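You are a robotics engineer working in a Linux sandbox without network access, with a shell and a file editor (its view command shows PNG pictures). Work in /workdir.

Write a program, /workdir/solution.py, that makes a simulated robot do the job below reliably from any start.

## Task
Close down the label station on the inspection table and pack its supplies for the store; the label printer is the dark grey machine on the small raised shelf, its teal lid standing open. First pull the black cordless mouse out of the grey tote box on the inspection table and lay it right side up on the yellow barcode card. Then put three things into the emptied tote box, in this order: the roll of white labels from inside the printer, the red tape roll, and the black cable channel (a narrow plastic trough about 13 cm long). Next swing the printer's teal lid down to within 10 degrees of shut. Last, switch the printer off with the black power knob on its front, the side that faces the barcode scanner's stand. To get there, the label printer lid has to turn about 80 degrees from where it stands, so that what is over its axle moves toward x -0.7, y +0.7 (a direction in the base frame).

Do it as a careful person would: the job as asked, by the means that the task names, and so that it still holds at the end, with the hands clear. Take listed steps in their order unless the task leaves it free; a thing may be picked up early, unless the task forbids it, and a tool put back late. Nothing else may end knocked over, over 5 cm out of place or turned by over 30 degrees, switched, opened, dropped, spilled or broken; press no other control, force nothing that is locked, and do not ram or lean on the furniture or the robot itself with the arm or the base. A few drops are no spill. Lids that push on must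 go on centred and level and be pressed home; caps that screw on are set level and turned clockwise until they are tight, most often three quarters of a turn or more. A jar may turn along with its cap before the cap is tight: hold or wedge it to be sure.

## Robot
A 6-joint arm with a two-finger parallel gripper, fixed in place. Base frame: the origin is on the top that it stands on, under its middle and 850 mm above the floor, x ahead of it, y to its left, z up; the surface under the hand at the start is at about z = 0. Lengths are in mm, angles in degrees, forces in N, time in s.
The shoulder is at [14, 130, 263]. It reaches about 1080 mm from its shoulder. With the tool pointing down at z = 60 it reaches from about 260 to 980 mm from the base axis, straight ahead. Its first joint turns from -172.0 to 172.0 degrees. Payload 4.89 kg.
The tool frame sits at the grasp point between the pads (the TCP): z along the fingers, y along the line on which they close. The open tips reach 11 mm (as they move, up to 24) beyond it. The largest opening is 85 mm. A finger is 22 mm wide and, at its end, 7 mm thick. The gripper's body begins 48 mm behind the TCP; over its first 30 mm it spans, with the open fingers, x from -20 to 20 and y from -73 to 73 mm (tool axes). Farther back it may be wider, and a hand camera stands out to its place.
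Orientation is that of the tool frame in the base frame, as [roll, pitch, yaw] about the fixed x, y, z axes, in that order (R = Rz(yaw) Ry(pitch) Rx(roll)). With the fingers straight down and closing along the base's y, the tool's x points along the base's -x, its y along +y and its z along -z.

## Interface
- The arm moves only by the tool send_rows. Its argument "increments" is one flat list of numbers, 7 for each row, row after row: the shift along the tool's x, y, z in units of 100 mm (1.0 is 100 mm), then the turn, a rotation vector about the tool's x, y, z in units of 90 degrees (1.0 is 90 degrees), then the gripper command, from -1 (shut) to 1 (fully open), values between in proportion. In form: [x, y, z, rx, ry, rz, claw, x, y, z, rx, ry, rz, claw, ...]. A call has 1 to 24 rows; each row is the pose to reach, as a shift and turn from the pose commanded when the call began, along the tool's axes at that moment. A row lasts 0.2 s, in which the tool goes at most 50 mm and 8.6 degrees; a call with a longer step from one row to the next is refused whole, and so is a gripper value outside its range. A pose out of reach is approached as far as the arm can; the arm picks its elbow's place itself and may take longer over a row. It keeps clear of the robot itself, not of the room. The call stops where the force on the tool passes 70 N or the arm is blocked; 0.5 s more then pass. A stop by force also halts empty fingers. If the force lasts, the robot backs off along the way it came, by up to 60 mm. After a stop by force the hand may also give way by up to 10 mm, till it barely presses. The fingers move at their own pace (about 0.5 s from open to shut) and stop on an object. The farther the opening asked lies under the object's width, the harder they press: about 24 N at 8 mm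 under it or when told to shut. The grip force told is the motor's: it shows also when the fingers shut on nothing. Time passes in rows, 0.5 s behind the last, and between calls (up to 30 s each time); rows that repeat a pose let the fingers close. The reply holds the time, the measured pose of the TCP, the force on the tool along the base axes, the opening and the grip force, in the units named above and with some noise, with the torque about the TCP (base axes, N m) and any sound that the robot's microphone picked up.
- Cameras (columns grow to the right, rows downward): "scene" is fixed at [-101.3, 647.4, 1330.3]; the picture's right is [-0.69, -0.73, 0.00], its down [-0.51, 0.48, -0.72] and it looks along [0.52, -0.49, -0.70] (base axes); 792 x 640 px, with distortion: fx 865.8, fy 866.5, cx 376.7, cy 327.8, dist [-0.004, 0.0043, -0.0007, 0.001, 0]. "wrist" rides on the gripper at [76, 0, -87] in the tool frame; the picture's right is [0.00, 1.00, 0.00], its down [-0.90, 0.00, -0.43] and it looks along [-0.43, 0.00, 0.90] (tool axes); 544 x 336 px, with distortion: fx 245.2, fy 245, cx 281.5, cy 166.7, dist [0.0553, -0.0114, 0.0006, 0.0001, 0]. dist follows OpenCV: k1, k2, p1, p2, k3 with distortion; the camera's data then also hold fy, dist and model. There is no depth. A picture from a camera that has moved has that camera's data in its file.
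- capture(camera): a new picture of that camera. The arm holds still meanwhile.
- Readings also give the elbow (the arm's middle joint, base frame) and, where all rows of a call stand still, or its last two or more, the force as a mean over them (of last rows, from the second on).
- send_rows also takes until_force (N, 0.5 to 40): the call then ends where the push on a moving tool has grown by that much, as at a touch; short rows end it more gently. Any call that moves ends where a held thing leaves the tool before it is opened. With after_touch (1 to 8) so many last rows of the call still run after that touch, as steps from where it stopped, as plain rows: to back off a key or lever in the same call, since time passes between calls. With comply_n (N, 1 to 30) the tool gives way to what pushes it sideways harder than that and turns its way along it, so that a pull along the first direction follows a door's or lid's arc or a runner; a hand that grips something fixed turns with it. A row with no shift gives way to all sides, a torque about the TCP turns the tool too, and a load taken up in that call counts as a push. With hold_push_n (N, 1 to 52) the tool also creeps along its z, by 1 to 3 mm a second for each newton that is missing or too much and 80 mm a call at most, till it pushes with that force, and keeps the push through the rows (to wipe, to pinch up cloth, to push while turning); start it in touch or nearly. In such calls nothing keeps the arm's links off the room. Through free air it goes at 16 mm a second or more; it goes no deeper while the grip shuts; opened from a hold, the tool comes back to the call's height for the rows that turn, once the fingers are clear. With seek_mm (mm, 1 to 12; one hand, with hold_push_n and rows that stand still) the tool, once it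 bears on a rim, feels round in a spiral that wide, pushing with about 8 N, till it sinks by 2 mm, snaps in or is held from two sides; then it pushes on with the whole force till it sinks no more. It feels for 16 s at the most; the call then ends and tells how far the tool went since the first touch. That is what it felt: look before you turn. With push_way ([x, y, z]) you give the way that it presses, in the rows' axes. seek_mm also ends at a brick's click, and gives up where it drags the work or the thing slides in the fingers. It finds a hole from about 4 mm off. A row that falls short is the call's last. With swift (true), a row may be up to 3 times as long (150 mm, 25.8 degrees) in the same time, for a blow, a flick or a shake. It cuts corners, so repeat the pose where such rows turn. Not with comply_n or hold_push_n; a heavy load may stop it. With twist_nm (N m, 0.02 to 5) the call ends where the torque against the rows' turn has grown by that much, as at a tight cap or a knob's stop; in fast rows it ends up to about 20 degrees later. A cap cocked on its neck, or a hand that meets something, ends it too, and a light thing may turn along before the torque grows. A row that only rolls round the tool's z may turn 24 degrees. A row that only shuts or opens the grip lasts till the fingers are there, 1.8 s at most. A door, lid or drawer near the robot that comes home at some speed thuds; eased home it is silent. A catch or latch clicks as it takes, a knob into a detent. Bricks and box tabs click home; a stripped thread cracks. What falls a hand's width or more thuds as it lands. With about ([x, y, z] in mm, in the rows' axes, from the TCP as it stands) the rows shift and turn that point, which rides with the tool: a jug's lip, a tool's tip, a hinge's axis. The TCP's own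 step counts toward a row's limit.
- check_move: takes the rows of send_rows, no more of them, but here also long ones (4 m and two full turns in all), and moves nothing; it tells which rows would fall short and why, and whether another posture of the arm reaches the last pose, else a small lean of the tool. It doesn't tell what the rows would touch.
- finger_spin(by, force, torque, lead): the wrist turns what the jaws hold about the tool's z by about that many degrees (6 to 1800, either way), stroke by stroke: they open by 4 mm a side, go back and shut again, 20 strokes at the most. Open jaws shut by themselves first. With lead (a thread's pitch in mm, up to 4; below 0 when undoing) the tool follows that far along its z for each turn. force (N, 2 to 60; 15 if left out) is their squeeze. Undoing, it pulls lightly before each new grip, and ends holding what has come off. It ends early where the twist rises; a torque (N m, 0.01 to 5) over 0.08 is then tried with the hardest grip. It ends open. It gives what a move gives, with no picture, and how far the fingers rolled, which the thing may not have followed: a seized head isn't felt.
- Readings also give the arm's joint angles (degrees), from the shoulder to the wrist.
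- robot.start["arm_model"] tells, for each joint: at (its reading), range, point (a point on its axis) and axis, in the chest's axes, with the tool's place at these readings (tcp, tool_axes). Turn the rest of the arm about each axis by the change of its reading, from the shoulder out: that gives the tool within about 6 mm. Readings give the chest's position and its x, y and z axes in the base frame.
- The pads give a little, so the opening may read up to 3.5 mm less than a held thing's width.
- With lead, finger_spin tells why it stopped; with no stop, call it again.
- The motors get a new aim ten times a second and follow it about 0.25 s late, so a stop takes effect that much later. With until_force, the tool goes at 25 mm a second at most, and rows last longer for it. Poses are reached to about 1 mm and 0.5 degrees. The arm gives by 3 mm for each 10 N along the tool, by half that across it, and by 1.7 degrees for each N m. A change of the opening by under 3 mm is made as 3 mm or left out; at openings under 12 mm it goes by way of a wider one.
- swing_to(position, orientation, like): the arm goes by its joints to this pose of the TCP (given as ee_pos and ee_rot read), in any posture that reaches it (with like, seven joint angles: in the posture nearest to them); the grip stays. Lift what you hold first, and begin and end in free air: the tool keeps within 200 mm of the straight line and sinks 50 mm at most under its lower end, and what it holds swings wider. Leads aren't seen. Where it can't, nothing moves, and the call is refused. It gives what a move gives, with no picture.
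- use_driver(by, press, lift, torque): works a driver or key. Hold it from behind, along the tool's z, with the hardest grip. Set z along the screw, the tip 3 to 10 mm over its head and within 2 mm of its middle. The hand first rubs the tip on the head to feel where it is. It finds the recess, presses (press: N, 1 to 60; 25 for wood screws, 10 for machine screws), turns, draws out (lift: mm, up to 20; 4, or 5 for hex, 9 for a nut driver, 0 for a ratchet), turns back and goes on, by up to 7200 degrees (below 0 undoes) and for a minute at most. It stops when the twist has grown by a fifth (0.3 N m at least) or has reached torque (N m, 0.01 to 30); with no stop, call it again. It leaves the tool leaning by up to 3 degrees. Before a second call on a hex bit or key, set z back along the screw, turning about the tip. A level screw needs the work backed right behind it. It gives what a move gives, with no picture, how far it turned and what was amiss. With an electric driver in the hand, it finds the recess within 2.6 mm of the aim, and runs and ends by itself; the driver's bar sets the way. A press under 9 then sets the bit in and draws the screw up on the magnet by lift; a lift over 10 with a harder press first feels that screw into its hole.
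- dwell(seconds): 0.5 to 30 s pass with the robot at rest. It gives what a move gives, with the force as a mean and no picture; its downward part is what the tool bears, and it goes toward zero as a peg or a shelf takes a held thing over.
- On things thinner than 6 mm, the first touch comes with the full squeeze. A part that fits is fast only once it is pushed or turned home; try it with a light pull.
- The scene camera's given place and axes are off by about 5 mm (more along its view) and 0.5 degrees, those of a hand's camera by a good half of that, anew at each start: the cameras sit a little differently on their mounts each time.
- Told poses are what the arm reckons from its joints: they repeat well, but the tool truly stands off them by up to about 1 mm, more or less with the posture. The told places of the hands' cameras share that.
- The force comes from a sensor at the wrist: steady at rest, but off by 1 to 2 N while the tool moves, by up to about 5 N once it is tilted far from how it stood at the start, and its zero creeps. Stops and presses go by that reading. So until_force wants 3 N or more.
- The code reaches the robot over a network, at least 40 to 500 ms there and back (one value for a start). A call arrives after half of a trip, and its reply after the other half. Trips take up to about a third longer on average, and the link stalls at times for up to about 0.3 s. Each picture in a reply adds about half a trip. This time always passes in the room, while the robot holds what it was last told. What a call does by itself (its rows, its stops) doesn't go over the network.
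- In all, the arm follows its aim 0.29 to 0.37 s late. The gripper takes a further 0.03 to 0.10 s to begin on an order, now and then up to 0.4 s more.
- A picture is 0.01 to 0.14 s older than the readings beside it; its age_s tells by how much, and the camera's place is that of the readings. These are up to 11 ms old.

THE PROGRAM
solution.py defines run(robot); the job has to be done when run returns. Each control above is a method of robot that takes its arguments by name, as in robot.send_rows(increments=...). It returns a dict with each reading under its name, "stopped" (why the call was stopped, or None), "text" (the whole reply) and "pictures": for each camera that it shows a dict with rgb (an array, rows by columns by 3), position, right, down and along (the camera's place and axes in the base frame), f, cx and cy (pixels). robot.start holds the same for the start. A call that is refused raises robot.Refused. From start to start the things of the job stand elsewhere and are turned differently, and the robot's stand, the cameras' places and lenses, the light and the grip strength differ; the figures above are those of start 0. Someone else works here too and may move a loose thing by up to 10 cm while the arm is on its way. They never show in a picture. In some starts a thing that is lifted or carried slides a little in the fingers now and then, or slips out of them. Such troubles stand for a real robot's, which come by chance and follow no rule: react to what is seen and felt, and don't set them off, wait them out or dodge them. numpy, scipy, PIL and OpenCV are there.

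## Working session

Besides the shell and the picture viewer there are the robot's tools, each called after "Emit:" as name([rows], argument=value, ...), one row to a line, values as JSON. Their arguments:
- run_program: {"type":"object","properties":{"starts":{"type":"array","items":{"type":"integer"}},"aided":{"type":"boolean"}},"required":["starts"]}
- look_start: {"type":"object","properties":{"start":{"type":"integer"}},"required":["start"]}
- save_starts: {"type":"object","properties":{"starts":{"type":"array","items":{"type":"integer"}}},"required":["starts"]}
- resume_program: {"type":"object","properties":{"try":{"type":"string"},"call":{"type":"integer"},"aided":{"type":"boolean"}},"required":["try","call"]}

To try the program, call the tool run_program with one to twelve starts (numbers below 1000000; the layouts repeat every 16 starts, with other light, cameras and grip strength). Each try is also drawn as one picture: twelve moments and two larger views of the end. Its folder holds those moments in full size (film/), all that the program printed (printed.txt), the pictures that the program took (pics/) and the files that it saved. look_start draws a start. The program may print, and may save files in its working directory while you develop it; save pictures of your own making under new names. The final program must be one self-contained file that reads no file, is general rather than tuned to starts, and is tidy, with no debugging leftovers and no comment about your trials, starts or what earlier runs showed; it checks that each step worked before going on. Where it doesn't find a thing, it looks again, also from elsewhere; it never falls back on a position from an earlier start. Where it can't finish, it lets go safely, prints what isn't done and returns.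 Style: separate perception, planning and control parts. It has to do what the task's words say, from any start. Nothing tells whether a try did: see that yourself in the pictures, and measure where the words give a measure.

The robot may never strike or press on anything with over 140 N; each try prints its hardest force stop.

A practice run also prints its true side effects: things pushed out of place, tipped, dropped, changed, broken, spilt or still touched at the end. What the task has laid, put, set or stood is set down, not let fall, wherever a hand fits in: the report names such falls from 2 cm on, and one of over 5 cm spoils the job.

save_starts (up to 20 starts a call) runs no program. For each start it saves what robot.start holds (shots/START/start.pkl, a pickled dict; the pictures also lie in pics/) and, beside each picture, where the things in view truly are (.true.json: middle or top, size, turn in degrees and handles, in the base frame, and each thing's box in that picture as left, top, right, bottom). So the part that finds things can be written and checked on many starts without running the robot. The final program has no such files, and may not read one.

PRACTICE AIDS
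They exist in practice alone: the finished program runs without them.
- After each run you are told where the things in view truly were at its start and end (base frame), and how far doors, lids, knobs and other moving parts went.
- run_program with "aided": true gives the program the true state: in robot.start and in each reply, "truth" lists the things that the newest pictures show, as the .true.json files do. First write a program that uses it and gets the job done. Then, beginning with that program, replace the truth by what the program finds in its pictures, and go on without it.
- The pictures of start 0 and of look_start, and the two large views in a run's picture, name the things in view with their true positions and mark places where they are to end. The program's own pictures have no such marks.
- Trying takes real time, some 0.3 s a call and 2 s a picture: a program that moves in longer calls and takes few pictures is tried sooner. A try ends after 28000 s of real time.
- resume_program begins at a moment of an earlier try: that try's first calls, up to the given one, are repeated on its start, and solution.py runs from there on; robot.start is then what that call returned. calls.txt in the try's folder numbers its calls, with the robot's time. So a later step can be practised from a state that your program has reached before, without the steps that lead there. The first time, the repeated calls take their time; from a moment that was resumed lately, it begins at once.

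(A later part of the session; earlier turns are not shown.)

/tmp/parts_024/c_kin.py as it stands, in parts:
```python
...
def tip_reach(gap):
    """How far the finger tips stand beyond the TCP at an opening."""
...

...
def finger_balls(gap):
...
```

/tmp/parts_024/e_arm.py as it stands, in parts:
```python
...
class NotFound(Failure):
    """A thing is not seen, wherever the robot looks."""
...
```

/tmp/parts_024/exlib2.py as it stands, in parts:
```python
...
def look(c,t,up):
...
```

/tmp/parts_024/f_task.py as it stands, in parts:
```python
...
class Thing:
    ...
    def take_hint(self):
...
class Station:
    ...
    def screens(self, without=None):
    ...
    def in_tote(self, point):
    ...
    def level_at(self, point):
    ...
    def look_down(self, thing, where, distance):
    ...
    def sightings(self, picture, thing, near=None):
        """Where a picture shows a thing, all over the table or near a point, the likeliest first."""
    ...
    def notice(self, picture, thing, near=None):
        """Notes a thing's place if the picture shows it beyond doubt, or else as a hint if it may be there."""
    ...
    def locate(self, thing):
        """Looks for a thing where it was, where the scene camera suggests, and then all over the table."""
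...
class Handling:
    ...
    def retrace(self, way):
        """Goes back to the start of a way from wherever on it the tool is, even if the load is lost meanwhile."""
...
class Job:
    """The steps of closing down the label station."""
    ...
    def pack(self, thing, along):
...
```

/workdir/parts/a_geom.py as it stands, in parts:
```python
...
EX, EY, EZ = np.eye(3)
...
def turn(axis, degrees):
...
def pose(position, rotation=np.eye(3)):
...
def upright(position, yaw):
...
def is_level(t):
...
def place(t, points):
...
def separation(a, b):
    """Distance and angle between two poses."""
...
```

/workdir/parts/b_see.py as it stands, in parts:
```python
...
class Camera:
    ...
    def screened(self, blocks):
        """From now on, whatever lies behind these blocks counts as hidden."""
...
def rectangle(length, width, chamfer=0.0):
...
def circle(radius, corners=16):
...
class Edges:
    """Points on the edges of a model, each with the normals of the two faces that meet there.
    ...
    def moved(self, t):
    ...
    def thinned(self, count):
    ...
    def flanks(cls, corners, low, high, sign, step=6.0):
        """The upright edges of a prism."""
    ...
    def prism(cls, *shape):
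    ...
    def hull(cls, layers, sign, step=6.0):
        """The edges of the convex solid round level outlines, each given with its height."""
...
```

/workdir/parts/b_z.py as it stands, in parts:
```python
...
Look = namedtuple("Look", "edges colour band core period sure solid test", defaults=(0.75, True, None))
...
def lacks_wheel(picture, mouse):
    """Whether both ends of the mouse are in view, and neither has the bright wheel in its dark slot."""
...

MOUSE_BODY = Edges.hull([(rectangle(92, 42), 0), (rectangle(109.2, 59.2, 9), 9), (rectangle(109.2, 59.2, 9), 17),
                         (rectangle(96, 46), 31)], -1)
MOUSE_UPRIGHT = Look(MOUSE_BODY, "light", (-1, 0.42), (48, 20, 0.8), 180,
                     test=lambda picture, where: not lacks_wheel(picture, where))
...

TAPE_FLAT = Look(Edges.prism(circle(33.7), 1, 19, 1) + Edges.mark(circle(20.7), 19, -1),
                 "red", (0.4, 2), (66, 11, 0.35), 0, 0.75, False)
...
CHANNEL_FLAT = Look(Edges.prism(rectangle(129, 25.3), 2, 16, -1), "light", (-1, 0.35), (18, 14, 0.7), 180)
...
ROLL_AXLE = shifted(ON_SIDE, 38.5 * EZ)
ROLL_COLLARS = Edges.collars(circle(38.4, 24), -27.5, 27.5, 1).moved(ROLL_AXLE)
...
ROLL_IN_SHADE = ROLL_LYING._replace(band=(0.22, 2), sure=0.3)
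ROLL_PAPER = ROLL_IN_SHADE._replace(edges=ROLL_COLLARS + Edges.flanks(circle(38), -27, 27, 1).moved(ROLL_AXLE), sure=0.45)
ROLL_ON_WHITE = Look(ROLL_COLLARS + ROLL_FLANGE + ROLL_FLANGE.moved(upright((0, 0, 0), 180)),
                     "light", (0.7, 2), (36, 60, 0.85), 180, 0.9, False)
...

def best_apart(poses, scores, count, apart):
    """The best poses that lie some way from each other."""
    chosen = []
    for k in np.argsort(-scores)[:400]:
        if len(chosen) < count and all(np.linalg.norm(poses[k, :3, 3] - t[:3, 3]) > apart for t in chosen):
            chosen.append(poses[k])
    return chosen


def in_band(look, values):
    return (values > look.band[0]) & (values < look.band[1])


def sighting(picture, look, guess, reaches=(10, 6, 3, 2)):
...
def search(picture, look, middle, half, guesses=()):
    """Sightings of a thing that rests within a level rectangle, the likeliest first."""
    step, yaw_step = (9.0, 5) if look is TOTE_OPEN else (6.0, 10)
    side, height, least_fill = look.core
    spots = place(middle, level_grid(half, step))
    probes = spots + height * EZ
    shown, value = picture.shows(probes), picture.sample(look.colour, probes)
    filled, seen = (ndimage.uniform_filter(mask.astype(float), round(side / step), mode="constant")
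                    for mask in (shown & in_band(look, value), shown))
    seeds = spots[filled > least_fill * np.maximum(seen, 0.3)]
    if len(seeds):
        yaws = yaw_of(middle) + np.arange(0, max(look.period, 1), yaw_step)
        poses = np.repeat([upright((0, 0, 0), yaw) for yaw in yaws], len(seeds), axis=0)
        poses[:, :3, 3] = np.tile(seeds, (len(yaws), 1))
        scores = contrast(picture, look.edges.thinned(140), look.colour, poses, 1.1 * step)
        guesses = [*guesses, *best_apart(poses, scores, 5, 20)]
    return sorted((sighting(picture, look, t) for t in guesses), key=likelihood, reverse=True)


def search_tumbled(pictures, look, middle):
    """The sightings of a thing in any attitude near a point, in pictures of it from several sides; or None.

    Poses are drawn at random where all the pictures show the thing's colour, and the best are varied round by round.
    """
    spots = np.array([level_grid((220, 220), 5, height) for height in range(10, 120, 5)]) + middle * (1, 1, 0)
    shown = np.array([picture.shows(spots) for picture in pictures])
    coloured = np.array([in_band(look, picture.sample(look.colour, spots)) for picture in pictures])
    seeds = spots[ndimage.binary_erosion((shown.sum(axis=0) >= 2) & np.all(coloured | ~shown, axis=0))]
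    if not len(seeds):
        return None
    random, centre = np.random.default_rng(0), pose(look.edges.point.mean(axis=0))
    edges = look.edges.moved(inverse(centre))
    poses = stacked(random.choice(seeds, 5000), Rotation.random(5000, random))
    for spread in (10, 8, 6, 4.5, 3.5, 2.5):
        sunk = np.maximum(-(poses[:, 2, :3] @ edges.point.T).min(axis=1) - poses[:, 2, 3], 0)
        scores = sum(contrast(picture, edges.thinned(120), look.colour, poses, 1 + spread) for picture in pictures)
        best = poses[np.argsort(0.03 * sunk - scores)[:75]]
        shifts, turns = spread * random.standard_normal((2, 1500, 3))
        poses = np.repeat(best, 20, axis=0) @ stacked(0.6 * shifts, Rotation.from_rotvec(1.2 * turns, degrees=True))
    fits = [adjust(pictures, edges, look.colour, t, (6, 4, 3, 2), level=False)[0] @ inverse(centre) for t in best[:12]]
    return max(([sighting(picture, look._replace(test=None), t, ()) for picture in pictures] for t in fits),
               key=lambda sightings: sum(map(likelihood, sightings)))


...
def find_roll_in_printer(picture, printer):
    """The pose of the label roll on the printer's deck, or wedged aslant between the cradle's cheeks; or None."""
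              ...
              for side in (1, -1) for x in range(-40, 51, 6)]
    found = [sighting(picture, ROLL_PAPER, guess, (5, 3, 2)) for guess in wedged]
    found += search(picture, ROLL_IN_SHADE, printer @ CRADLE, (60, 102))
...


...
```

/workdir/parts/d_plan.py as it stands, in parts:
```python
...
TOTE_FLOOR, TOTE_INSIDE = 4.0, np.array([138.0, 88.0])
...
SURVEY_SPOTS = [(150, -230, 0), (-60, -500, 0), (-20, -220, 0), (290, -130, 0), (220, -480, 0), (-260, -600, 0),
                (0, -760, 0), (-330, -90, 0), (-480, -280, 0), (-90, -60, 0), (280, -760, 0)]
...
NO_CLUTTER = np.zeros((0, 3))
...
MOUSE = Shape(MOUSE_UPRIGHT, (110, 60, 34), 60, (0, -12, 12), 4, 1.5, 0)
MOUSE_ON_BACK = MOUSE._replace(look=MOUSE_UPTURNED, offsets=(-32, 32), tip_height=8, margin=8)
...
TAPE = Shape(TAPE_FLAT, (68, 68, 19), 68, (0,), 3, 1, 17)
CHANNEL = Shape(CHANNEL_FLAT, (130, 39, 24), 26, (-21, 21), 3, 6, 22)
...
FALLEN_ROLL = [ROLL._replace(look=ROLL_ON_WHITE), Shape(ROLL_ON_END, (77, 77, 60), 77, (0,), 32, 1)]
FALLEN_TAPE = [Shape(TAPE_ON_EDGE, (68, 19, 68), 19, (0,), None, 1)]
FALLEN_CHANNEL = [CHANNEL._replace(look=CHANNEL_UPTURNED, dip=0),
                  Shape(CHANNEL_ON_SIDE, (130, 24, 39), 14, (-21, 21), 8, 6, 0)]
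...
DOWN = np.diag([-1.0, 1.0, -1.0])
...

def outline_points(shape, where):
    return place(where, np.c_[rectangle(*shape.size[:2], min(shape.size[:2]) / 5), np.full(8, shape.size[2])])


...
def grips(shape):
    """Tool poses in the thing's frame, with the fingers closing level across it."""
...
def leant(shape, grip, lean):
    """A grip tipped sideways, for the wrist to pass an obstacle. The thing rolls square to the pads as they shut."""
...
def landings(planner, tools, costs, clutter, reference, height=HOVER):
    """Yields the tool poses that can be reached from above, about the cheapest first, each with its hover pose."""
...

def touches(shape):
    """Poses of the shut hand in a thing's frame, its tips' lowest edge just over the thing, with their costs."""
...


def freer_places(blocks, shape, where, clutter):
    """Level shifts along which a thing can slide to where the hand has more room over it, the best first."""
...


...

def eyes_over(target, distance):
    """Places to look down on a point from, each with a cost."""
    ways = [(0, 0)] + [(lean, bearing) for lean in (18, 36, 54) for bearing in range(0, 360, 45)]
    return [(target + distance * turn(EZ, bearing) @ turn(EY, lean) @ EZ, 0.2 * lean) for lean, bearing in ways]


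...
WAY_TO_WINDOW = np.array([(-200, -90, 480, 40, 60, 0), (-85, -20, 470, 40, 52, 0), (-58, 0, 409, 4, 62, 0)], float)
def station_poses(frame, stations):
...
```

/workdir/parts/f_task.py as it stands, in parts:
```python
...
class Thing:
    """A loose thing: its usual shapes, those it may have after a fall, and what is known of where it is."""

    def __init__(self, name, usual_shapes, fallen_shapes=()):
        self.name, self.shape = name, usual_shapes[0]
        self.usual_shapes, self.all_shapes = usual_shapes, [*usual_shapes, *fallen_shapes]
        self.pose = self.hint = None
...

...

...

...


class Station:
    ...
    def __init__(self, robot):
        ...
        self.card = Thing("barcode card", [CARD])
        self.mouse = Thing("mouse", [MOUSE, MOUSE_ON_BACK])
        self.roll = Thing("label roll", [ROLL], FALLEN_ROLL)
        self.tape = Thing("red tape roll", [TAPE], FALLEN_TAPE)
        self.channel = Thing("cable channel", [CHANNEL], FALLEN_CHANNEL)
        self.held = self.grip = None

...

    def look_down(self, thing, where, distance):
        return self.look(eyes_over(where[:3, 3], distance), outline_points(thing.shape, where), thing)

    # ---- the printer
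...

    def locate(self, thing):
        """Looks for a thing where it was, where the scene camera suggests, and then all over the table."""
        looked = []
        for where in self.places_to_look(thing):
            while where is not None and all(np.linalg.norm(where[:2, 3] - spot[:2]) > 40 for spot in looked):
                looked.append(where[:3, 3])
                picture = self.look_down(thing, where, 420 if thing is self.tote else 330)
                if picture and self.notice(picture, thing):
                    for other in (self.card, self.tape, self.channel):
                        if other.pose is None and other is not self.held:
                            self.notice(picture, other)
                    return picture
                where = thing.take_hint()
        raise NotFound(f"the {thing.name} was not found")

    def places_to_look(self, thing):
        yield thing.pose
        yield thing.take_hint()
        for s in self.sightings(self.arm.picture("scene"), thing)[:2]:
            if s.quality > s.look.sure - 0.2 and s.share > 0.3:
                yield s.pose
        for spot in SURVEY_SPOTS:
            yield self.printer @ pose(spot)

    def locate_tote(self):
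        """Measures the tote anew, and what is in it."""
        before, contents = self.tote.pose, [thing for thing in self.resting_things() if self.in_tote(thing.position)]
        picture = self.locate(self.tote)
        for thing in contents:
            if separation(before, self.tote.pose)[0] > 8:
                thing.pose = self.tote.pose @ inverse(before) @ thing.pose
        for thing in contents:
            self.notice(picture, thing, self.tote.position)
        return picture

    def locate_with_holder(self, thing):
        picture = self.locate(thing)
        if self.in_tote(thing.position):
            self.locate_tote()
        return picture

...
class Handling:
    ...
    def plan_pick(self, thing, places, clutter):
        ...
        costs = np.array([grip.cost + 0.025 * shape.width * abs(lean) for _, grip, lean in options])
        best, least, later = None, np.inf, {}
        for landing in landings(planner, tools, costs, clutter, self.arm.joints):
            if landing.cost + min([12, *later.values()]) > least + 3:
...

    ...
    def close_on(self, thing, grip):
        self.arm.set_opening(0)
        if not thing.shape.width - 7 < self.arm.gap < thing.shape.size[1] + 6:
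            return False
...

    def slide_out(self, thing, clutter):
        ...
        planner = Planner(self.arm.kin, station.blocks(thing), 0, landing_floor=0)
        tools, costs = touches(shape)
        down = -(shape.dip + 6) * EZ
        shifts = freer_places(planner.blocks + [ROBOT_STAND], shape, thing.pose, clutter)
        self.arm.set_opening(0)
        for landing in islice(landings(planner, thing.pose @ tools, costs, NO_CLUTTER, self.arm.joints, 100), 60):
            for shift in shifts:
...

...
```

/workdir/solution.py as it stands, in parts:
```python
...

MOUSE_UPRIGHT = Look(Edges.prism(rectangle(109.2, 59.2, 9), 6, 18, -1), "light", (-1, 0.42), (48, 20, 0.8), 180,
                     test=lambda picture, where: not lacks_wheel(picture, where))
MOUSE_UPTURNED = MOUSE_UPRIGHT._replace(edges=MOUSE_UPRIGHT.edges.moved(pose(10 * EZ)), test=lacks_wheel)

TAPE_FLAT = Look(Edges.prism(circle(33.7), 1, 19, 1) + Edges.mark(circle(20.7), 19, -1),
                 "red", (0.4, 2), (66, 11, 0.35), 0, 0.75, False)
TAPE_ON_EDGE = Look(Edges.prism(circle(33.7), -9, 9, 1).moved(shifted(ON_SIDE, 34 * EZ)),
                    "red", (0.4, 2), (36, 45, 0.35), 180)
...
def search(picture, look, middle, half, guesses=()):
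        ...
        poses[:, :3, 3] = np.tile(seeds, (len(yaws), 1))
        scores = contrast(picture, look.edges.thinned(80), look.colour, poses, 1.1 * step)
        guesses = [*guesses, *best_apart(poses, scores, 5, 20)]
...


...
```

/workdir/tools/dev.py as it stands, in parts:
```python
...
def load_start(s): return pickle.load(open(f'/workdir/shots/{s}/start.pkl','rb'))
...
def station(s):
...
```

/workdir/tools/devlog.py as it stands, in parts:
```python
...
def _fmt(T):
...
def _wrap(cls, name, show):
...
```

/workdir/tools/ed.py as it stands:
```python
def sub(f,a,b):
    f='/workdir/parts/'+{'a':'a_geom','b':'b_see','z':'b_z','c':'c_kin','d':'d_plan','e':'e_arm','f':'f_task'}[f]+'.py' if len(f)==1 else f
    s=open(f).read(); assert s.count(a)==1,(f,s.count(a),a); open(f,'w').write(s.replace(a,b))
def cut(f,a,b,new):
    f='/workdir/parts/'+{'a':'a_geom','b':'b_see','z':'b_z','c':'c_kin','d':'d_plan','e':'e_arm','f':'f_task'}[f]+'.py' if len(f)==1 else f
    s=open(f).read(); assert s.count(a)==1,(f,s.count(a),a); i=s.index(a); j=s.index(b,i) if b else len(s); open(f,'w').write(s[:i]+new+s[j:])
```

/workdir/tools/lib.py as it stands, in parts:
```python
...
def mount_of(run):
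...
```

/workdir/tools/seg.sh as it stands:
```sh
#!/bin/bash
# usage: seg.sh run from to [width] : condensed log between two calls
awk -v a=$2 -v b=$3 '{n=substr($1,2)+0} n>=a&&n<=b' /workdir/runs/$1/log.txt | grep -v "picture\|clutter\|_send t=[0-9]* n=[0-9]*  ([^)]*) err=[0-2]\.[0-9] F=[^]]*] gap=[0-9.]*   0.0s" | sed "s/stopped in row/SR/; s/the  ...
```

```bash
cd /workdir && python - <<'E'
import sys;sys.path.insert(0,'tools')
from ed import *
cut('z','MOUSE_BODY = ','TAPE_FLAT =','''MOUSE_UPRIGHT = Look(Edges.prism(rectangle(109.2, 59.2, 9), 6, 18, -1), "light", (-1, 0.42), (48, 20, 0.8), 180,
                     test=lambda picture, where: not lacks_wheel(picture, where))
MOUSE_UPTURNED = MOUSE_UPRIGHT._replace(edges=MOUSE_UPRIGHT.edges.moved(pose(10 * EZ)), test=lacks_wheel)
MOUSE_LAYERS = [(rectangle(92, 42), 0), *[(rectangle(109.2, 59.2, 9), z) for z in (9, 17)], (rectangle(96, 46), 31)]
MOUSE_TUMBLED = MOUSE_UPRIGHT._replace(edges=Edges.hull(MOUSE_LAYERS, -1), test=None)

''')
sub('z','look.edges.thinned(140), look.colour, poses, 1.1','look.edges.thinned(80), look.colour, poses, 1.1')
sub('z','''    return max(([sighting(picture, look._replace(test=None), t, ()) for picture in pictures] for t in fits),
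''','''    return max(([sighting(picture, look, t, ()) for picture in pictures] for t in fits),
''')
sub('z','''ROLL_PAPER = ROLL_IN_SHADE._replace(edges=ROLL_COLLARS + Edges.flanks(circle(38), -27, 27, 1).moved(ROLL_AXLE), sure=0.45)
''','''ROLL_FLANKS = Edges.flanks(circle(38), -27, 27, 1).moved(ROLL_AXLE)
ROLL_ASLANT = ROLL_IN_SHADE._replace(edges=ROLL_COLLARS + ROLL_FLANKS, sure=0.45)
''')
sub('z','sighting(picture, ROLL_PAPER, guess','sighting(picture, ROLL_ASLANT, guess')
sub('d','''def eyes_over(target, distance):
    """Places to look down on a point from, each with a cost."""
    ways = [(0, 0)] + [(lean, bearing) for lean in (18, 36, 54) for bearing in range(0, 360, 45)]
    return [(target + distance * turn(EZ, bearing) @ turn(EY, lean) @ EZ, 0.2 * lean) for lean, bearing in ways]
''','''def eyes_over(target, distance, wanted=(0, 0)):
    """Places to look down on a point from, each with a cost: how far it is off the wanted lean and bearing."""
    angles = [wanted, (0, 0), *product((18, 36, 54), range(0, 360, 45))]
    best, *ways = (turn(EZ, bearing) @ turn(EY, lean) @ EZ for lean, bearing in angles)
    return [(target + distance * way, 12 * np.linalg.norm(way - best)) for way in ways]
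''')
cut('d','def touches(shape):','def freer_places','''def touches(shape, where):
    """Poses of the shut hand with its tips' lowest edge just over a thing's top, and their costs."""
    points = place(where, shape.look.edges.point)
    highest = points[points[:, 2] > points[:, 2].max() - 8].mean(axis=0)
    top = where @ pose(shape.size[2] * EZ) if is_level(where) else upright(highest + 4 * EZ, 0)
    poses, costs = [], []
    for tilt in (0, 12, 24, 34, 42, 48, 54, 60):
        for yaw, spin in product(range(0, 360, 15 if tilt else 360), range(0, 360, 30)):
            rotation = turn(EZ, yaw) @ turn(EY, tilt) @ DOWN @ turn(EZ, spin)
            edge = rotation @ np.r_[(11, 7) * np.clip(-3 * rotation[2, :2], -1, 1), tip_reach(0)]
            for offset in (0, 30, -30, 52, -52) if shape.size[0] > 120 and is_level(where) else (0,):
                poses.append(top @ pose((offset, 0, 6) - edge, rotation))
                costs.append(0.05 * tilt + 0.03 * abs(offset))
    return np.array(poses), np.array(costs)


''')
sub('f','''        tools, costs = touches(shape)
''','')
sub('f','landings(planner, thing.pose @ tools, costs, NO_CLUTTER, self.arm.joints, 100)','landings(planner, *touches(shape, thing.pose), NO_CLUTTER, self.arm.joints, 100)')
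sub('f','''    """A loose thing: its usual shapes, those it may have after a fall, and what is known of where it is."""

    def __init__(self, name, usual_shapes, fallen_shapes=()):
        self.name, self.shape = name, usual_shapes[0]
''','''    """A loose thing: its usual shapes, how it may be after a fall, and what is known of where it is."""

    def __init__(self, name, usual_shapes, fallen_shapes=(), tumbled_look=None):
        self.name, self.shape, self.tumbled_look = name, usual_shapes[0], tumbled_look
''')
sub('f','[MOUSE, MOUSE_ON_BACK])','[MOUSE, MOUSE_ON_BACK], tumbled_look=MOUSE_TUMBLED)')
sub('f','[TAPE], FALLEN_TAPE)','[TAPE], FALLEN_TAPE, TAPE_FLAT)')
sub('f','[CHANNEL], FALLEN_CHANNEL)','[CHANNEL], FALLEN_CHANNEL, CHANNEL_FLAT)')
sub('f','''    def look_down(self, thing, where, distance):
        return self.look(eyes_over(where[:3, 3], distance), outline_points(thing.shape, where), thing)
''','''    def look_down(self, thing, where, distance, wanted=(0, 0)):
        return self.look(eyes_over(where[:3, 3], distance, wanted), outline_points(thing.shape, where), thing)
''')
cut('f','    def locate(self, thing):','    def locate_tote','''    def locate(self, thing):
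        """Finds a thing, and returns a picture that shows it."""
        likely = self.likely_places(thing)
        anywhere = [self.printer @ pose(spot) for spot in SURVEY_SPOTS]
        looked = []
        picture = (self.locate_level(thing, likely, looked) or self.locate_tumbled(thing, looked[:1])
                   or self.locate_level(thing, anywhere, looked) or self.locate_tumbled(thing, looked[1:]))
        if not picture:
            raise NotFound(f"the {thing.name} was not found")
        return picture

    def likely_places(self, thing):
        """Where a thing was, where it fell, and where the scene camera suggests."""
        yield thing.pose
        yield thing.take_hint()
        for s in self.sightings(self.arm.picture("scene"), thing)[:2]:
            if s.quality > s.look.sure - 0.2 and s.share > 0.3:
                yield s.pose

    def locate_level(self, thing, places, looked):
        """Looks down on each place that has not been looked at, and follows any hint that this gives."""
        for where in places:
            while where is not None and all(separation(where, other)[0] > 40 for other in looked):
                looked.append(where)
                picture = self.look_down(thing, where, 420 if thing is self.tote else 330)
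                if picture and self.notice(picture, thing):
                    for other in (self.card, self.tape, self.channel):
                        if other.pose is None and other is not self.held:
                            self.notice(picture, other)
                    return picture
                where = thing.take_hint()
        return None

    def locate_tumbled(self, thing, places):
        """Looks round places for a thing that has come to rest leaning or on end, and then round what is found."""
        if not (thing.has_fallen and thing.tumbled_look):
            return None
        for where in spread_out(places, 200):
            pictures, found = self.look_round(thing, where, 380)
            if found and np.mean([s.quality for s in found]) > 0.45:
                pictures, found = self.look_round(thing, found[0].pose, 300)
                clear = [s.quality for s in found if s.share > 0.5]
                if len(clear) > 2 and np.median(clear) > thing.tumbled_look.sure:
                    thing.shape = thing.usual_shapes[0]
                    thing.pose = foot_down(thing.shape, found[0].pose)
                    return pictures[0]
        return None

    def look_round(self, thing, where, distance):
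        """Pictures of a place from above and from three sides, and the thing's sightings in them in any attitude."""
        where = self.level_at(where[:3, 3])
        pictures = [self.look_down(thing, where, distance, side) for side in ((0, 0), (36, 0), (36, 120), (36, 240))]
        pictures = [picture.screened(self.screens(thing)) for picture in pictures if picture]
        return pictures, search_tumbled(pictures, thing.tumbled_look, where[:3, 3])

''')
sub('z','''in pictures of it from several sides; or None.''','''one in each of its pictures from several sides.''')
sub('z','''    if not len(seeds):
        return None
    random, centre''','''    if not len(seeds):
        return []
    random, centre''')
cut('z','def best_apart','def in_band','''def spread_out(poses, apart):
    """Yields those of the poses that lie some way from the ones yielded before."""
    chosen = []
    for t in poses:
        if all(np.linalg.norm(t[:3, 3] - other[:3, 3]) > apart for other in chosen):
            chosen.append(t)
            yield t


''')
sub('z','*best_apart(poses, scores, 5, 20)]','*islice(spread_out(poses[np.argsort(-scores)[:400]], 20), 5)]')
sub('d','''def outline_points(''','''def foot_down(shape, where):
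    """The same room taken by a thing, with its top and foot swapped if it lies upside down."""
    return where @ pose(shape.size[2] * EZ, turn(EX, 180)) if where[2, 2] < -0.3 else where


def outline_points(''')
sub('f','''        best, least, later = None, np.inf, {}
''','''        lowest_tips = (tools[:, 2, :3] @ finger_balls(shape.width)[:, :3].T).min(axis=1) + tools[:, 2, 3]
        costs[lowest_tips < 5 + TOTE_FLOOR * self.station.in_tote(thing.position)] = np.inf
        best, least, later = None, np.inf, {}
''')
sub('f','''        if not thing.shape.width - 7 < self.arm.gap < thing.shape.size[1] + 6:''','''        if not thing.shape.width - 7 < self.arm.gap < thing.shape.size[1] + 12:''')
E
grep -n "best_apart" -r parts tools/*.py | head; python - <<'E'
import sys;sys.path.insert(0,'/workdir/tools')
from lib import *
for sh in (MOUSE,MOUSE_ON_BACK,TAPE,CHANNEL,*FALLEN_CHANNEL,*FALLEN_TAPE,*FALLEN_ROLL):
    T=np.array([leant(sh,g,l) for g in grips(sh) for l in (0,4,-4,8,-8)])
    z=(T[:,2,:3]@finger_balls(sh.width)[:,:3].T).min(axis=1)+T[:,2,3];print(z.min().round(1),z.max().round(1))
E
```

```text
7.5 9.7
11.5 13.7
6.5 8.7
6.5 8.7
6.5 8.7
11.5 13.7
34.8 47.5
41.7 56.4
35.5 37.7
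```

```bash
cd /workdir && cat tools/exp.sh; ls tools; grep -l "resume\|arm_model" tools/*.py /tmp/*.py | head; cat tools/stress.py; grep refit_printer runs/024_start137/log.txt runs/024_start130/log.txt | cut -c1-160
```

```text
#!/bin/bash
# usage: exp.sh file  -> solution.py = library + devlog + experiment
cd /workdir; cat parts/[a-z]_*.py tools/devlog.py $1 > solution.py; python -m py_compile solution.py && rm -rf __pycache__
brief.sh
build.sh
dev.py
devlog.py
dry.py
ed.py
exp.sh
fake.py
kin.py
lib.py
mc.py
mont.py
multi.py
pics.py
seg.sh
stress.py
why.py
tools/kin.py
/tmp/sol_exp.py


# ---- stress test: deliberate drops, for practising recovery
_rng = np.random.default_rng(int(_time.time()))
_D = {"left": None, "done": set()}
_ROWS = {"mouse": 75, "label roll": 105, "red tape roll": 65, "cable channel": 75}
_plain_send = Arm._send
def _dropping_send(s, poses, **g):
    st = _L["st"]
    if st.held and st.held.name not in _D["done"] and s.gap > 10:
        if _D["left"] is None: _D["left"] = int(_rng.integers(8, _ROWS[st.held.name]))
        if _D["left"] < len(poses):
            k = _D["left"]; name = st.held.name; _D["done"].add(name); _D["left"] = None
            here, rows = inverse(s.tool), []
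            for i, step in enumerate(here @ t for t in poses[:k + 3]):
                rows += [*step[:3, 3] / 100, *Rotation.from_matrix(step[:3, :3]).as_rotvec(degrees=True) / 90, -1 if i < k else min(85, s.gap + 5) / 42.5 - 1]
            s.reading = s.robot.send_rows(increments=[float(v) for v in rows]); _L["n"] += 1
            _log(f"[{_L['n']}] DROP {name} at {_fmt(poses[k])}")
            s.reading = s.robot.dwell(seconds=1); _L["n"] += 1
            _plain_send(s, [s.tool] * 3)
            return False
        _D["left"] -= len(poses)
    return _plain_send(s, poses, **g)
Arm._send = _dropping_send
def _run(robot):
    job = Job(robot); st = job.station; job.survey(); out = []
    for name, step in (("mouse", job.lay_mouse_on_card), ("roll", lambda: job.pack(st.roll, 92)), ("tape", lambda: job.pack(st.tape, -85)), ("channel", lambda: job.pack(st.channel, -5))):
        _D["left"] = None
        try:
            step(); out.append(name + " ok")
        except Failure as e:
            out.append(f"{name} FAILED {e}"); _log(f"[{_L['n']}] FAILED {name} {e}")
            if st.held: job.handling.put_aside()
    print("; ".join(out)); _log("RESULT", "; ".join(out))
runs/024_start137/log.txt:[2] refit_printer base [614.71, -561.86] -89.86 mount [0. 0. 0.] [0. 0. 0.] 0.0s
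runs/024_start137/log.txt:[4] refit_printer base [614.76, -559.11] -90.03 mount [ 1.5 -1.2 -1.2] [ 0.08 -0.    0.05] 0.0s
runs/024_start137/log.txt:[7] refit_printer base [615.37, -559.82] -90.03 mount [ 2.1 -2.8 -0.4] [-0.18 -0.04  0.05] 0.0s
runs/024_start137/log.txt:[9] refit_printer base [615.26, -559.73] -90.06 mount [ 2.1 -2.5 -0.5] [-0.13 -0.03  0.07] 0.0s
runs/024_start130/log.txt:[2] refit_printer base [620.43, -510.91] -90.00 mount [0. 0. 0.] [0. 0. 0.] 0.0s
runs/024_start130/log.txt:[4] refit_printer base [614.28, -508.75] -90.20 mount [-1.9 -0.9 -1.9] [ 0.11 -0.25  0.03] 0.0s
runs/024_start130/log.txt:[7] refit_printer base [614.53, -508.45] -89.95 mount [-2.3  0.  -2.2] [ 0.28 -0.19 -0.07] 0.0s
runs/024_start130/log.txt:[9] refit_printer base [614.44, -508.38] -89.96 mount [-2.5  0.3 -2.3] [ 0.32 -0.16 -0.05] 0.0s
```

```bash
cd /workdir && cat > tools/resume.py <<'E'
"""usage: resume.py run bodyfile : experiment build that takes over the state measured in an earlier run"""
import sys,subprocess;sys.path.insert(0,'/workdir/tools')
from lib import *
run=sys.argv[1];S,m=mount_of(run);s=dev.load_start(0)
open('/tmp/r.py','w').write(f'''

def _resumed(robot):
    robot.start.setdefault("arm_model", {json.dumps(s["arm_model"])})
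    job = Job(robot); st = job.station
    st.printer = np.array({S.tolist()}); st.arm.mount_error = np.array({m.tolist()})
    st.tote.pose = st.printer @ pose((-260, -284.5, 0))
    return job, st
'''+open(sys.argv[2]).read())
subprocess.run(['/workdir/tools/exp.sh','/tmp/r.py'])
E
cat > /tmp/b1.py <<'E'
def _run(robot):
    job, st = _resumed(robot); st.arm.opening = 82
    job.handling.retrace(list(station_poses(st.printer, WAY_TO_WINDOW)))
    job.pack(st.roll, 92); print("packed")
E
cat >> tools/devlog.py <<'E'
_wrap(None, "search_tumbled", lambda r, *a: f"{r and _fmt(r[0].pose)} z{r and r[0].pose[2,2].round(2)} {[(round(s.quality,2), round(float(s.share),1)) for s in r]}")
E
python tools/resume.py 024_start137 /tmp/b1.py
```

```text
(no output)
```

Emit:
resume_program(try="024_start137", call=49)

```text
start 137: the program crashed; ended at 145 s after 0 calls; force stops 0; side effects: none; picture: runs/025_start137/film.png
truly, at the start (base frame, mm): cordless mouse middle [330.0, -300.0, 21.0], turned 90.0 degrees; route card middle [101.0, -447.0, 0.0], turned 34.0 degrees; label roll middle [615.0, -560.0, 324.0], turned -180.0 degrees; order 4107 tote box top [330.0, -300.0, 4.0], turned 90.0 degrees; tape roll middle [222.0, -578.0, 10.0], turned 26.0 degrees; cable channel middle [286.0, -659.0, 12.0], turned -176.0 degrees; label printer lid middle [615.0, -596.0, 493.0], turned to 85.0 degrees (shut 0.0, open 85.0); label printer power switch middle [545.0, -398.0, 240.0], turned to 90.0 degrees (shut 0.0, open 90.0)
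truly, at the end (base frame, mm): cordless mouse middle [116.0, -443.0, 18.0], turned 94.0 degrees; route card middle [101.0, -447.0, 0.0], turned 34.0 degrees; label roll middle [610.0, -551.0, 338.0], turned -180.0 degrees; order 4107 tote box top [330.0, -300.0, 4.0], turned 90.0 degrees; tape roll middle [222.0, -578.0, 10.0], turned 26.0 degrees; cable channel middle [286.0, -659.0, 12.0], turned -176.0 degrees; label printer lid middle [615.0, -596.0, 493.0], turned to 85.0 degrees (shut 0.0, open 85.0); label printer power switch middle [545.0, -398.0, 240.0], turned to 90.0 degrees (shut 0.0, open 90.0); barcode scanner middle [665.0, -107.0, 194.0], turned 145.0 degrees
truly, parts that move: label printer lid turns from 0 (shut) to 85 (open) degrees: 85 at the start, 85 to 85 on the way, 85 at the end; label printer power switch turns from 0 (shut) to 90 (open) degrees: 90 at the start, 90 to 90 on the way, 90 at the end; label printer print button slides from 0 (shut) to 5 (open) mm: -0 at the start, -0 to -0 on the way, -0 at the end; grey holder clamp turns from 0 (shut) to 90 (open) degrees: 0 at the start, 0 to 0 on the way, 0 at the end; blue holder clamp turns from 0 (shut) to 90 (open) degrees: 0 at the start, 0 to 0 on the way, 0 at the end
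tion.py", line 2111, in _run
    job, st = _resumed(robot); st.arm.opening = 82
              ~~~~~~~~^^^^^^^
  File "solution.py", line 2105, in _resumed
    robot.start.setdefault("arm_model", {"at": [19.37, -9.96, 0.0, 57.04, 47.13, 89.96, 19.37], "range": [[-170.0, 170.0], [-95.0, 112.0], [0.0, 0.0], [2.0, 164.0], [-66.0, 273.0], [-170.0, 170.0], [-175.0, 175.0]], "point": [[60.0, 0.0, 0.0], [14.2, 130.2, 0.0], [14.2, 130.2, 0.0], [-11.7, -17.8, 418.6], [259.1, 77.4, 685.6], [217.0, 197.2, 685.6], [311.4, 230.5, 585.7]], "axis": [[0.0, 0.0, 1.0], [-0.3316, 0.9434, 0.0], [0.0, 0.0, 0.0], [-0.3316, 0.9434, 0.0], [0.3316, -0.9434, 0.0], [-0.9434, -0.3316, -0.0009], [0.0006, 0.001, -1.0]], "slides": [false, false, false, false, false, false, false], "tcp": [311.5, 230.6, 443.6], "tool_axes": [[-1.0, 0.0001, -0.0006], [0.0001, 1.0, 0.001], [0.0006, 0.001, -1.0]]})
                                                                                                                                                                                                                                                                                                                                                                                                                                                                                                                                                                           ^^^^^
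NameError: name 'false' is not defined. Did you mean: 'False'?

Traceback (most recent call last):
  File "solution.py", line 2100, in run
    print([l for l in _L["st"].arm.reading["text"].splitlines() if "hardest" in l], "calls", _L["n"], "wall", round(_time.time() - t0), "cpu", round(_time.process_time()))
                      ~~^^^^^^
KeyError: 'st'
```

```bash
cd /workdir && sed -i 's/{json.dumps(s\["arm_model"\])}/{s["arm_model"]!r}/' tools/resume.py && python tools/resume.py 024_start137 /tmp/b1.py
```

```text
(no output)
```

Emit:
resume_program(try="024_start137", call=49)

```text
start 137: the program ran to its end; ended at 221 s after 22 calls; force stops 0; side effects: none; picture: runs/026_start137/film.png
truly, at the start (base frame, mm): cordless mouse middle [330.0, -300.0, 21.0], turned 90.0 degrees; route card middle [101.0, -447.0, 0.0], turned 34.0 degrees; label roll middle [615.0, -560.0, 324.0], turned -180.0 degrees; order 4107 tote box top [330.0, -300.0, 4.0], turned 90.0 degrees; tape roll middle [222.0, -578.0, 10.0], turned 26.0 degrees; cable channel middle [286.0, -659.0, 12.0], turned -176.0 degrees; label printer lid middle [615.0, -596.0, 493.0], turned to 85.0 degrees (shut 0.0, open 85.0); label printer power switch middle [545.0, -398.0, 240.0], turned to 90.0 degrees (shut 0.0, open 90.0)
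truly, at the end (base frame, mm): cordless mouse middle [116.0, -443.0, 18.0], turned 94.0 degrees; route card middle [101.0, -447.0, 0.0], turned 34.0 degrees; label roll middle [336.0, -382.0, 43.0], turned -180.0 degrees; order 4107 tote box top [330.0, -300.0, 4.0], turned 90.0 degrees; tape roll middle [222.0, -578.0, 10.0], turned 26.0 degrees; cable channel middle [286.0, -659.0, 12.0], turned -176.0 degrees; label printer lid middle [615.0, -596.0, 493.0], turned to 85.0 degrees (shut 0.0, open 85.0); label printer power switch middle [545.0, -398.0, 240.0], turned to 90.0 degrees (shut 0.0, open 90.0); label printer print button middle [525.0, -403.0, 315.0], slid to -0.0 (shut 0.0, open 5.0); tote box middle [330.0, -300.0, 50.0], turned 90.0 degrees; grey holder clamp middle [152.0, -326.0, 41.0], turned to 0.0 degrees (shut 0.0, open 90.0); barcode scanner middle [665.0, -107.0, 194.0], turned 145.0 degrees; harness connector middle [140.0, -162.0, 11.0], turned 17.0 degrees
truly, parts that move: label printer lid turns from 0 (shut) to 85 (open) degrees: 85 at the start, 85 to 85 on the way, 85 at the end; label printer power switch turns from 0 (shut) to 90 (open) degrees: 90 at the start, 90 to 90 on the way, 90 at the end; grey holder clamp turns from 0 (shut) to 90 (open) degrees: 0 at the start, 0 to 0 on the way, 0 at the end; label printer print button slides from 0 (shut) to 5 (open) mm: -0 at the start, -0 to -0 on the way, -0 at the end
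packed
[] calls 22 wall 222 cpu 6
```

```bash
cd /workdir && r=$(ls runs | tail -1); tools/seg.sh $r 0 30 170 | grep -v "red tape\|cable channel"; grep gap= runs/$r/log.txt | sed -n 6,14p | cut -c1-130
```

```text
[4] tote box (-259.8,-286.0,-0.0|0)0.92/0.9 (-259.8,-286.0,-0.0|0)0.92/0.9 (-255.7,-294.8,-0.0|176)0.72/1.0
[4] barcode card (-131.6,-506.6,0.0|34)0.13/0.4
[6] t=172 n=23 {'uf': 15} (-58.8,0.8,409.2|1,t62) err=1.2  gap=82.3  
[7] search roll (-16.3,-41.5,285.5|162)0.15/0.9 (7.8,-46.7,285.5|169)0.12/0.8 (18.7,91.3,285.5|57)0.11/0.8
[7] find_roll_in_printer (-8.4,23.5,313.3|-0,t50)
[7] way_to_roll ['(-47.4,-13.8,382.1|-3,t48)', '(-22.7,-27.9,381.6|-15,t43)', '(-22.3,-26.2,360.4|-11,t36)']
[8] t=179 n=24 {'uf': 10} (-21.4,-27.3,363.9|-12,t38) err=1.4  gap=82.3  
[9] t=180 n=2 {'uf': 10} (-22.5,-25.9,360.5|-10,t36) err=0.5  gap=82.3  
[16] still_there tote box True q=(0.84, (0.4), array([0.8, 0.1]))
[17] t=212 n=22 {'uf': 8} (-175.4,-285.3,93.6|0) err=5.1  gap=61.9 SR 22: F 
[20] set_down True
[22] tote box (-260.0,-285.8,-0.0|0)0.92/0.9 (-260.0,-285.8,-0.0|0)0.92/0.9 (-265.7,-275.4,-0.0|5)0.68/0.9
[22] barcode card (-149.3,-517.9,0.0|33)0.14/0.4 (-131.8,-506.4,0.0|34)0.13/0.4
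[22] label roll (-178.0,-280.1,4.0|-180)1.00/1.0 (-178.0,-280.1,4.0|0)1.00/1.0 (-201.0,-438.2,0.0|127)0.29/0.8
[8] _send t=179 n=24 {'until_force': 10} (-21.4,-27.3,363.9|-12,t38) err=1.4 F=[-1.5, -1.2, 0.1] gap=82.3   0.0s
[9] _send t=180 n=2 {'until_force': 10} (-22.5,-25.9,360.5|-10,t36) err=0.5 F=[-1.0, -0.8, -0.1] gap=82.3   0.0s
[10] _send t=182 n=3  (-22.7,-25.6,361.8|-11,t36) err=1.3 F=[-1.0, -1.6, 2.4] gap=70.3   0.0s
[11] _send t=187 n=24  (-55.9,-3.5,402.1|-0,t59) err=1.7 F=[-1.5, -0.9, -2.0] gap=61.9   0.0s
[12] _send t=193 n=24  (-158.7,-64.2,476.2|0,t65) err=0.8 F=[-2.9, -1.6, -0.8] gap=61.9   0.0s
[13] _send t=196 n=6  (-200.5,-89.6,479.9|0,t67) err=0.7 F=[-2.1, -2.1, -1.3] gap=61.9   0.0s
[14] _send t=203 n=24  (-168.3,-283.9,346.6|0,t1) err=0.8 F=[0.3, -0.6, -2.2] gap=61.9   0.0s
[15] _send t=205 n=8  (-175.9,-285.5,209.9|0,t0) err=0.6 F=[1.1, -0.5, -1.7] gap=61.9   0.0s
[17] _send t=212 n=22 {'until_force': 8} (-175.4,-285.3,93.6|0,t0) err=5.1 F=[0.5, -0.2, -2.3] gap=61.9 stopped in row 22: the for
```

```bash
cd /workdir && ls && ls parts tools runs | head -120 && wc -l parts/*.py
```

```text
parts
pics
runs
shots
solution.py
start0
tools
view
parts:
a_geom.py
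b_see.py
b_z.py
c_kin.py
d_plan.py
e_arm.py
ex1.py
ex2.py
ex3.py
exlib2.py
explore_lib.py
f_task.py

runs:
002_start2
003_start1
004_start0
005_start16
005_start22
005_start27
005_start29
006_start32
007_start32
007_start33
008_start33
009_start33
010_start33
011_start33
012_start33
013_start39
013_start40
013_start43
013_start45
014_start43
015_start43
016_start45
017_start45
018_start45
019_start45
020_start48
020_start50
020_start51
020_start52
020_start53
020_start54
020_start57
020_start58
020_start59
020_start60
020_start62
020_start63
021_start100
021_start101
021_start102
021_start103
021_start104
021_start105
021_start106
021_start108
021_start109
021_start110
021_start113
021_start114
022_start115
022_start116
022_start119
023_start112
023_start117
023_start120
023_start123
024_start128
024_start129
024_start130
024_start131
024_start132
024_start133
024_start134
024_start135
024_start136
024_start137
024_start138
024_start139
025_start137
026_start137

tools:
brief.sh
build.sh
dev.py
devlog.py
dry.py
ed.py
exp.sh
fake.py
kin.py
lib.py
mc.py
mont.py
multi.py
pics.py
resume.py
seg.sh
stress.py
why.py
   112 parts/a_geom.py
   280 parts/b_see.py
   243 parts/b_z.py
   252 parts/c_kin.py
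   367 parts/d_plan.py
   101 parts/e_arm.py
    30 parts/ex1.py
    40 parts/ex2.py
    19 parts/ex3.py
    58 parts/exlib2.py
    43 parts/explore_lib.py
   691 parts/f_task.py
  2236 total
```

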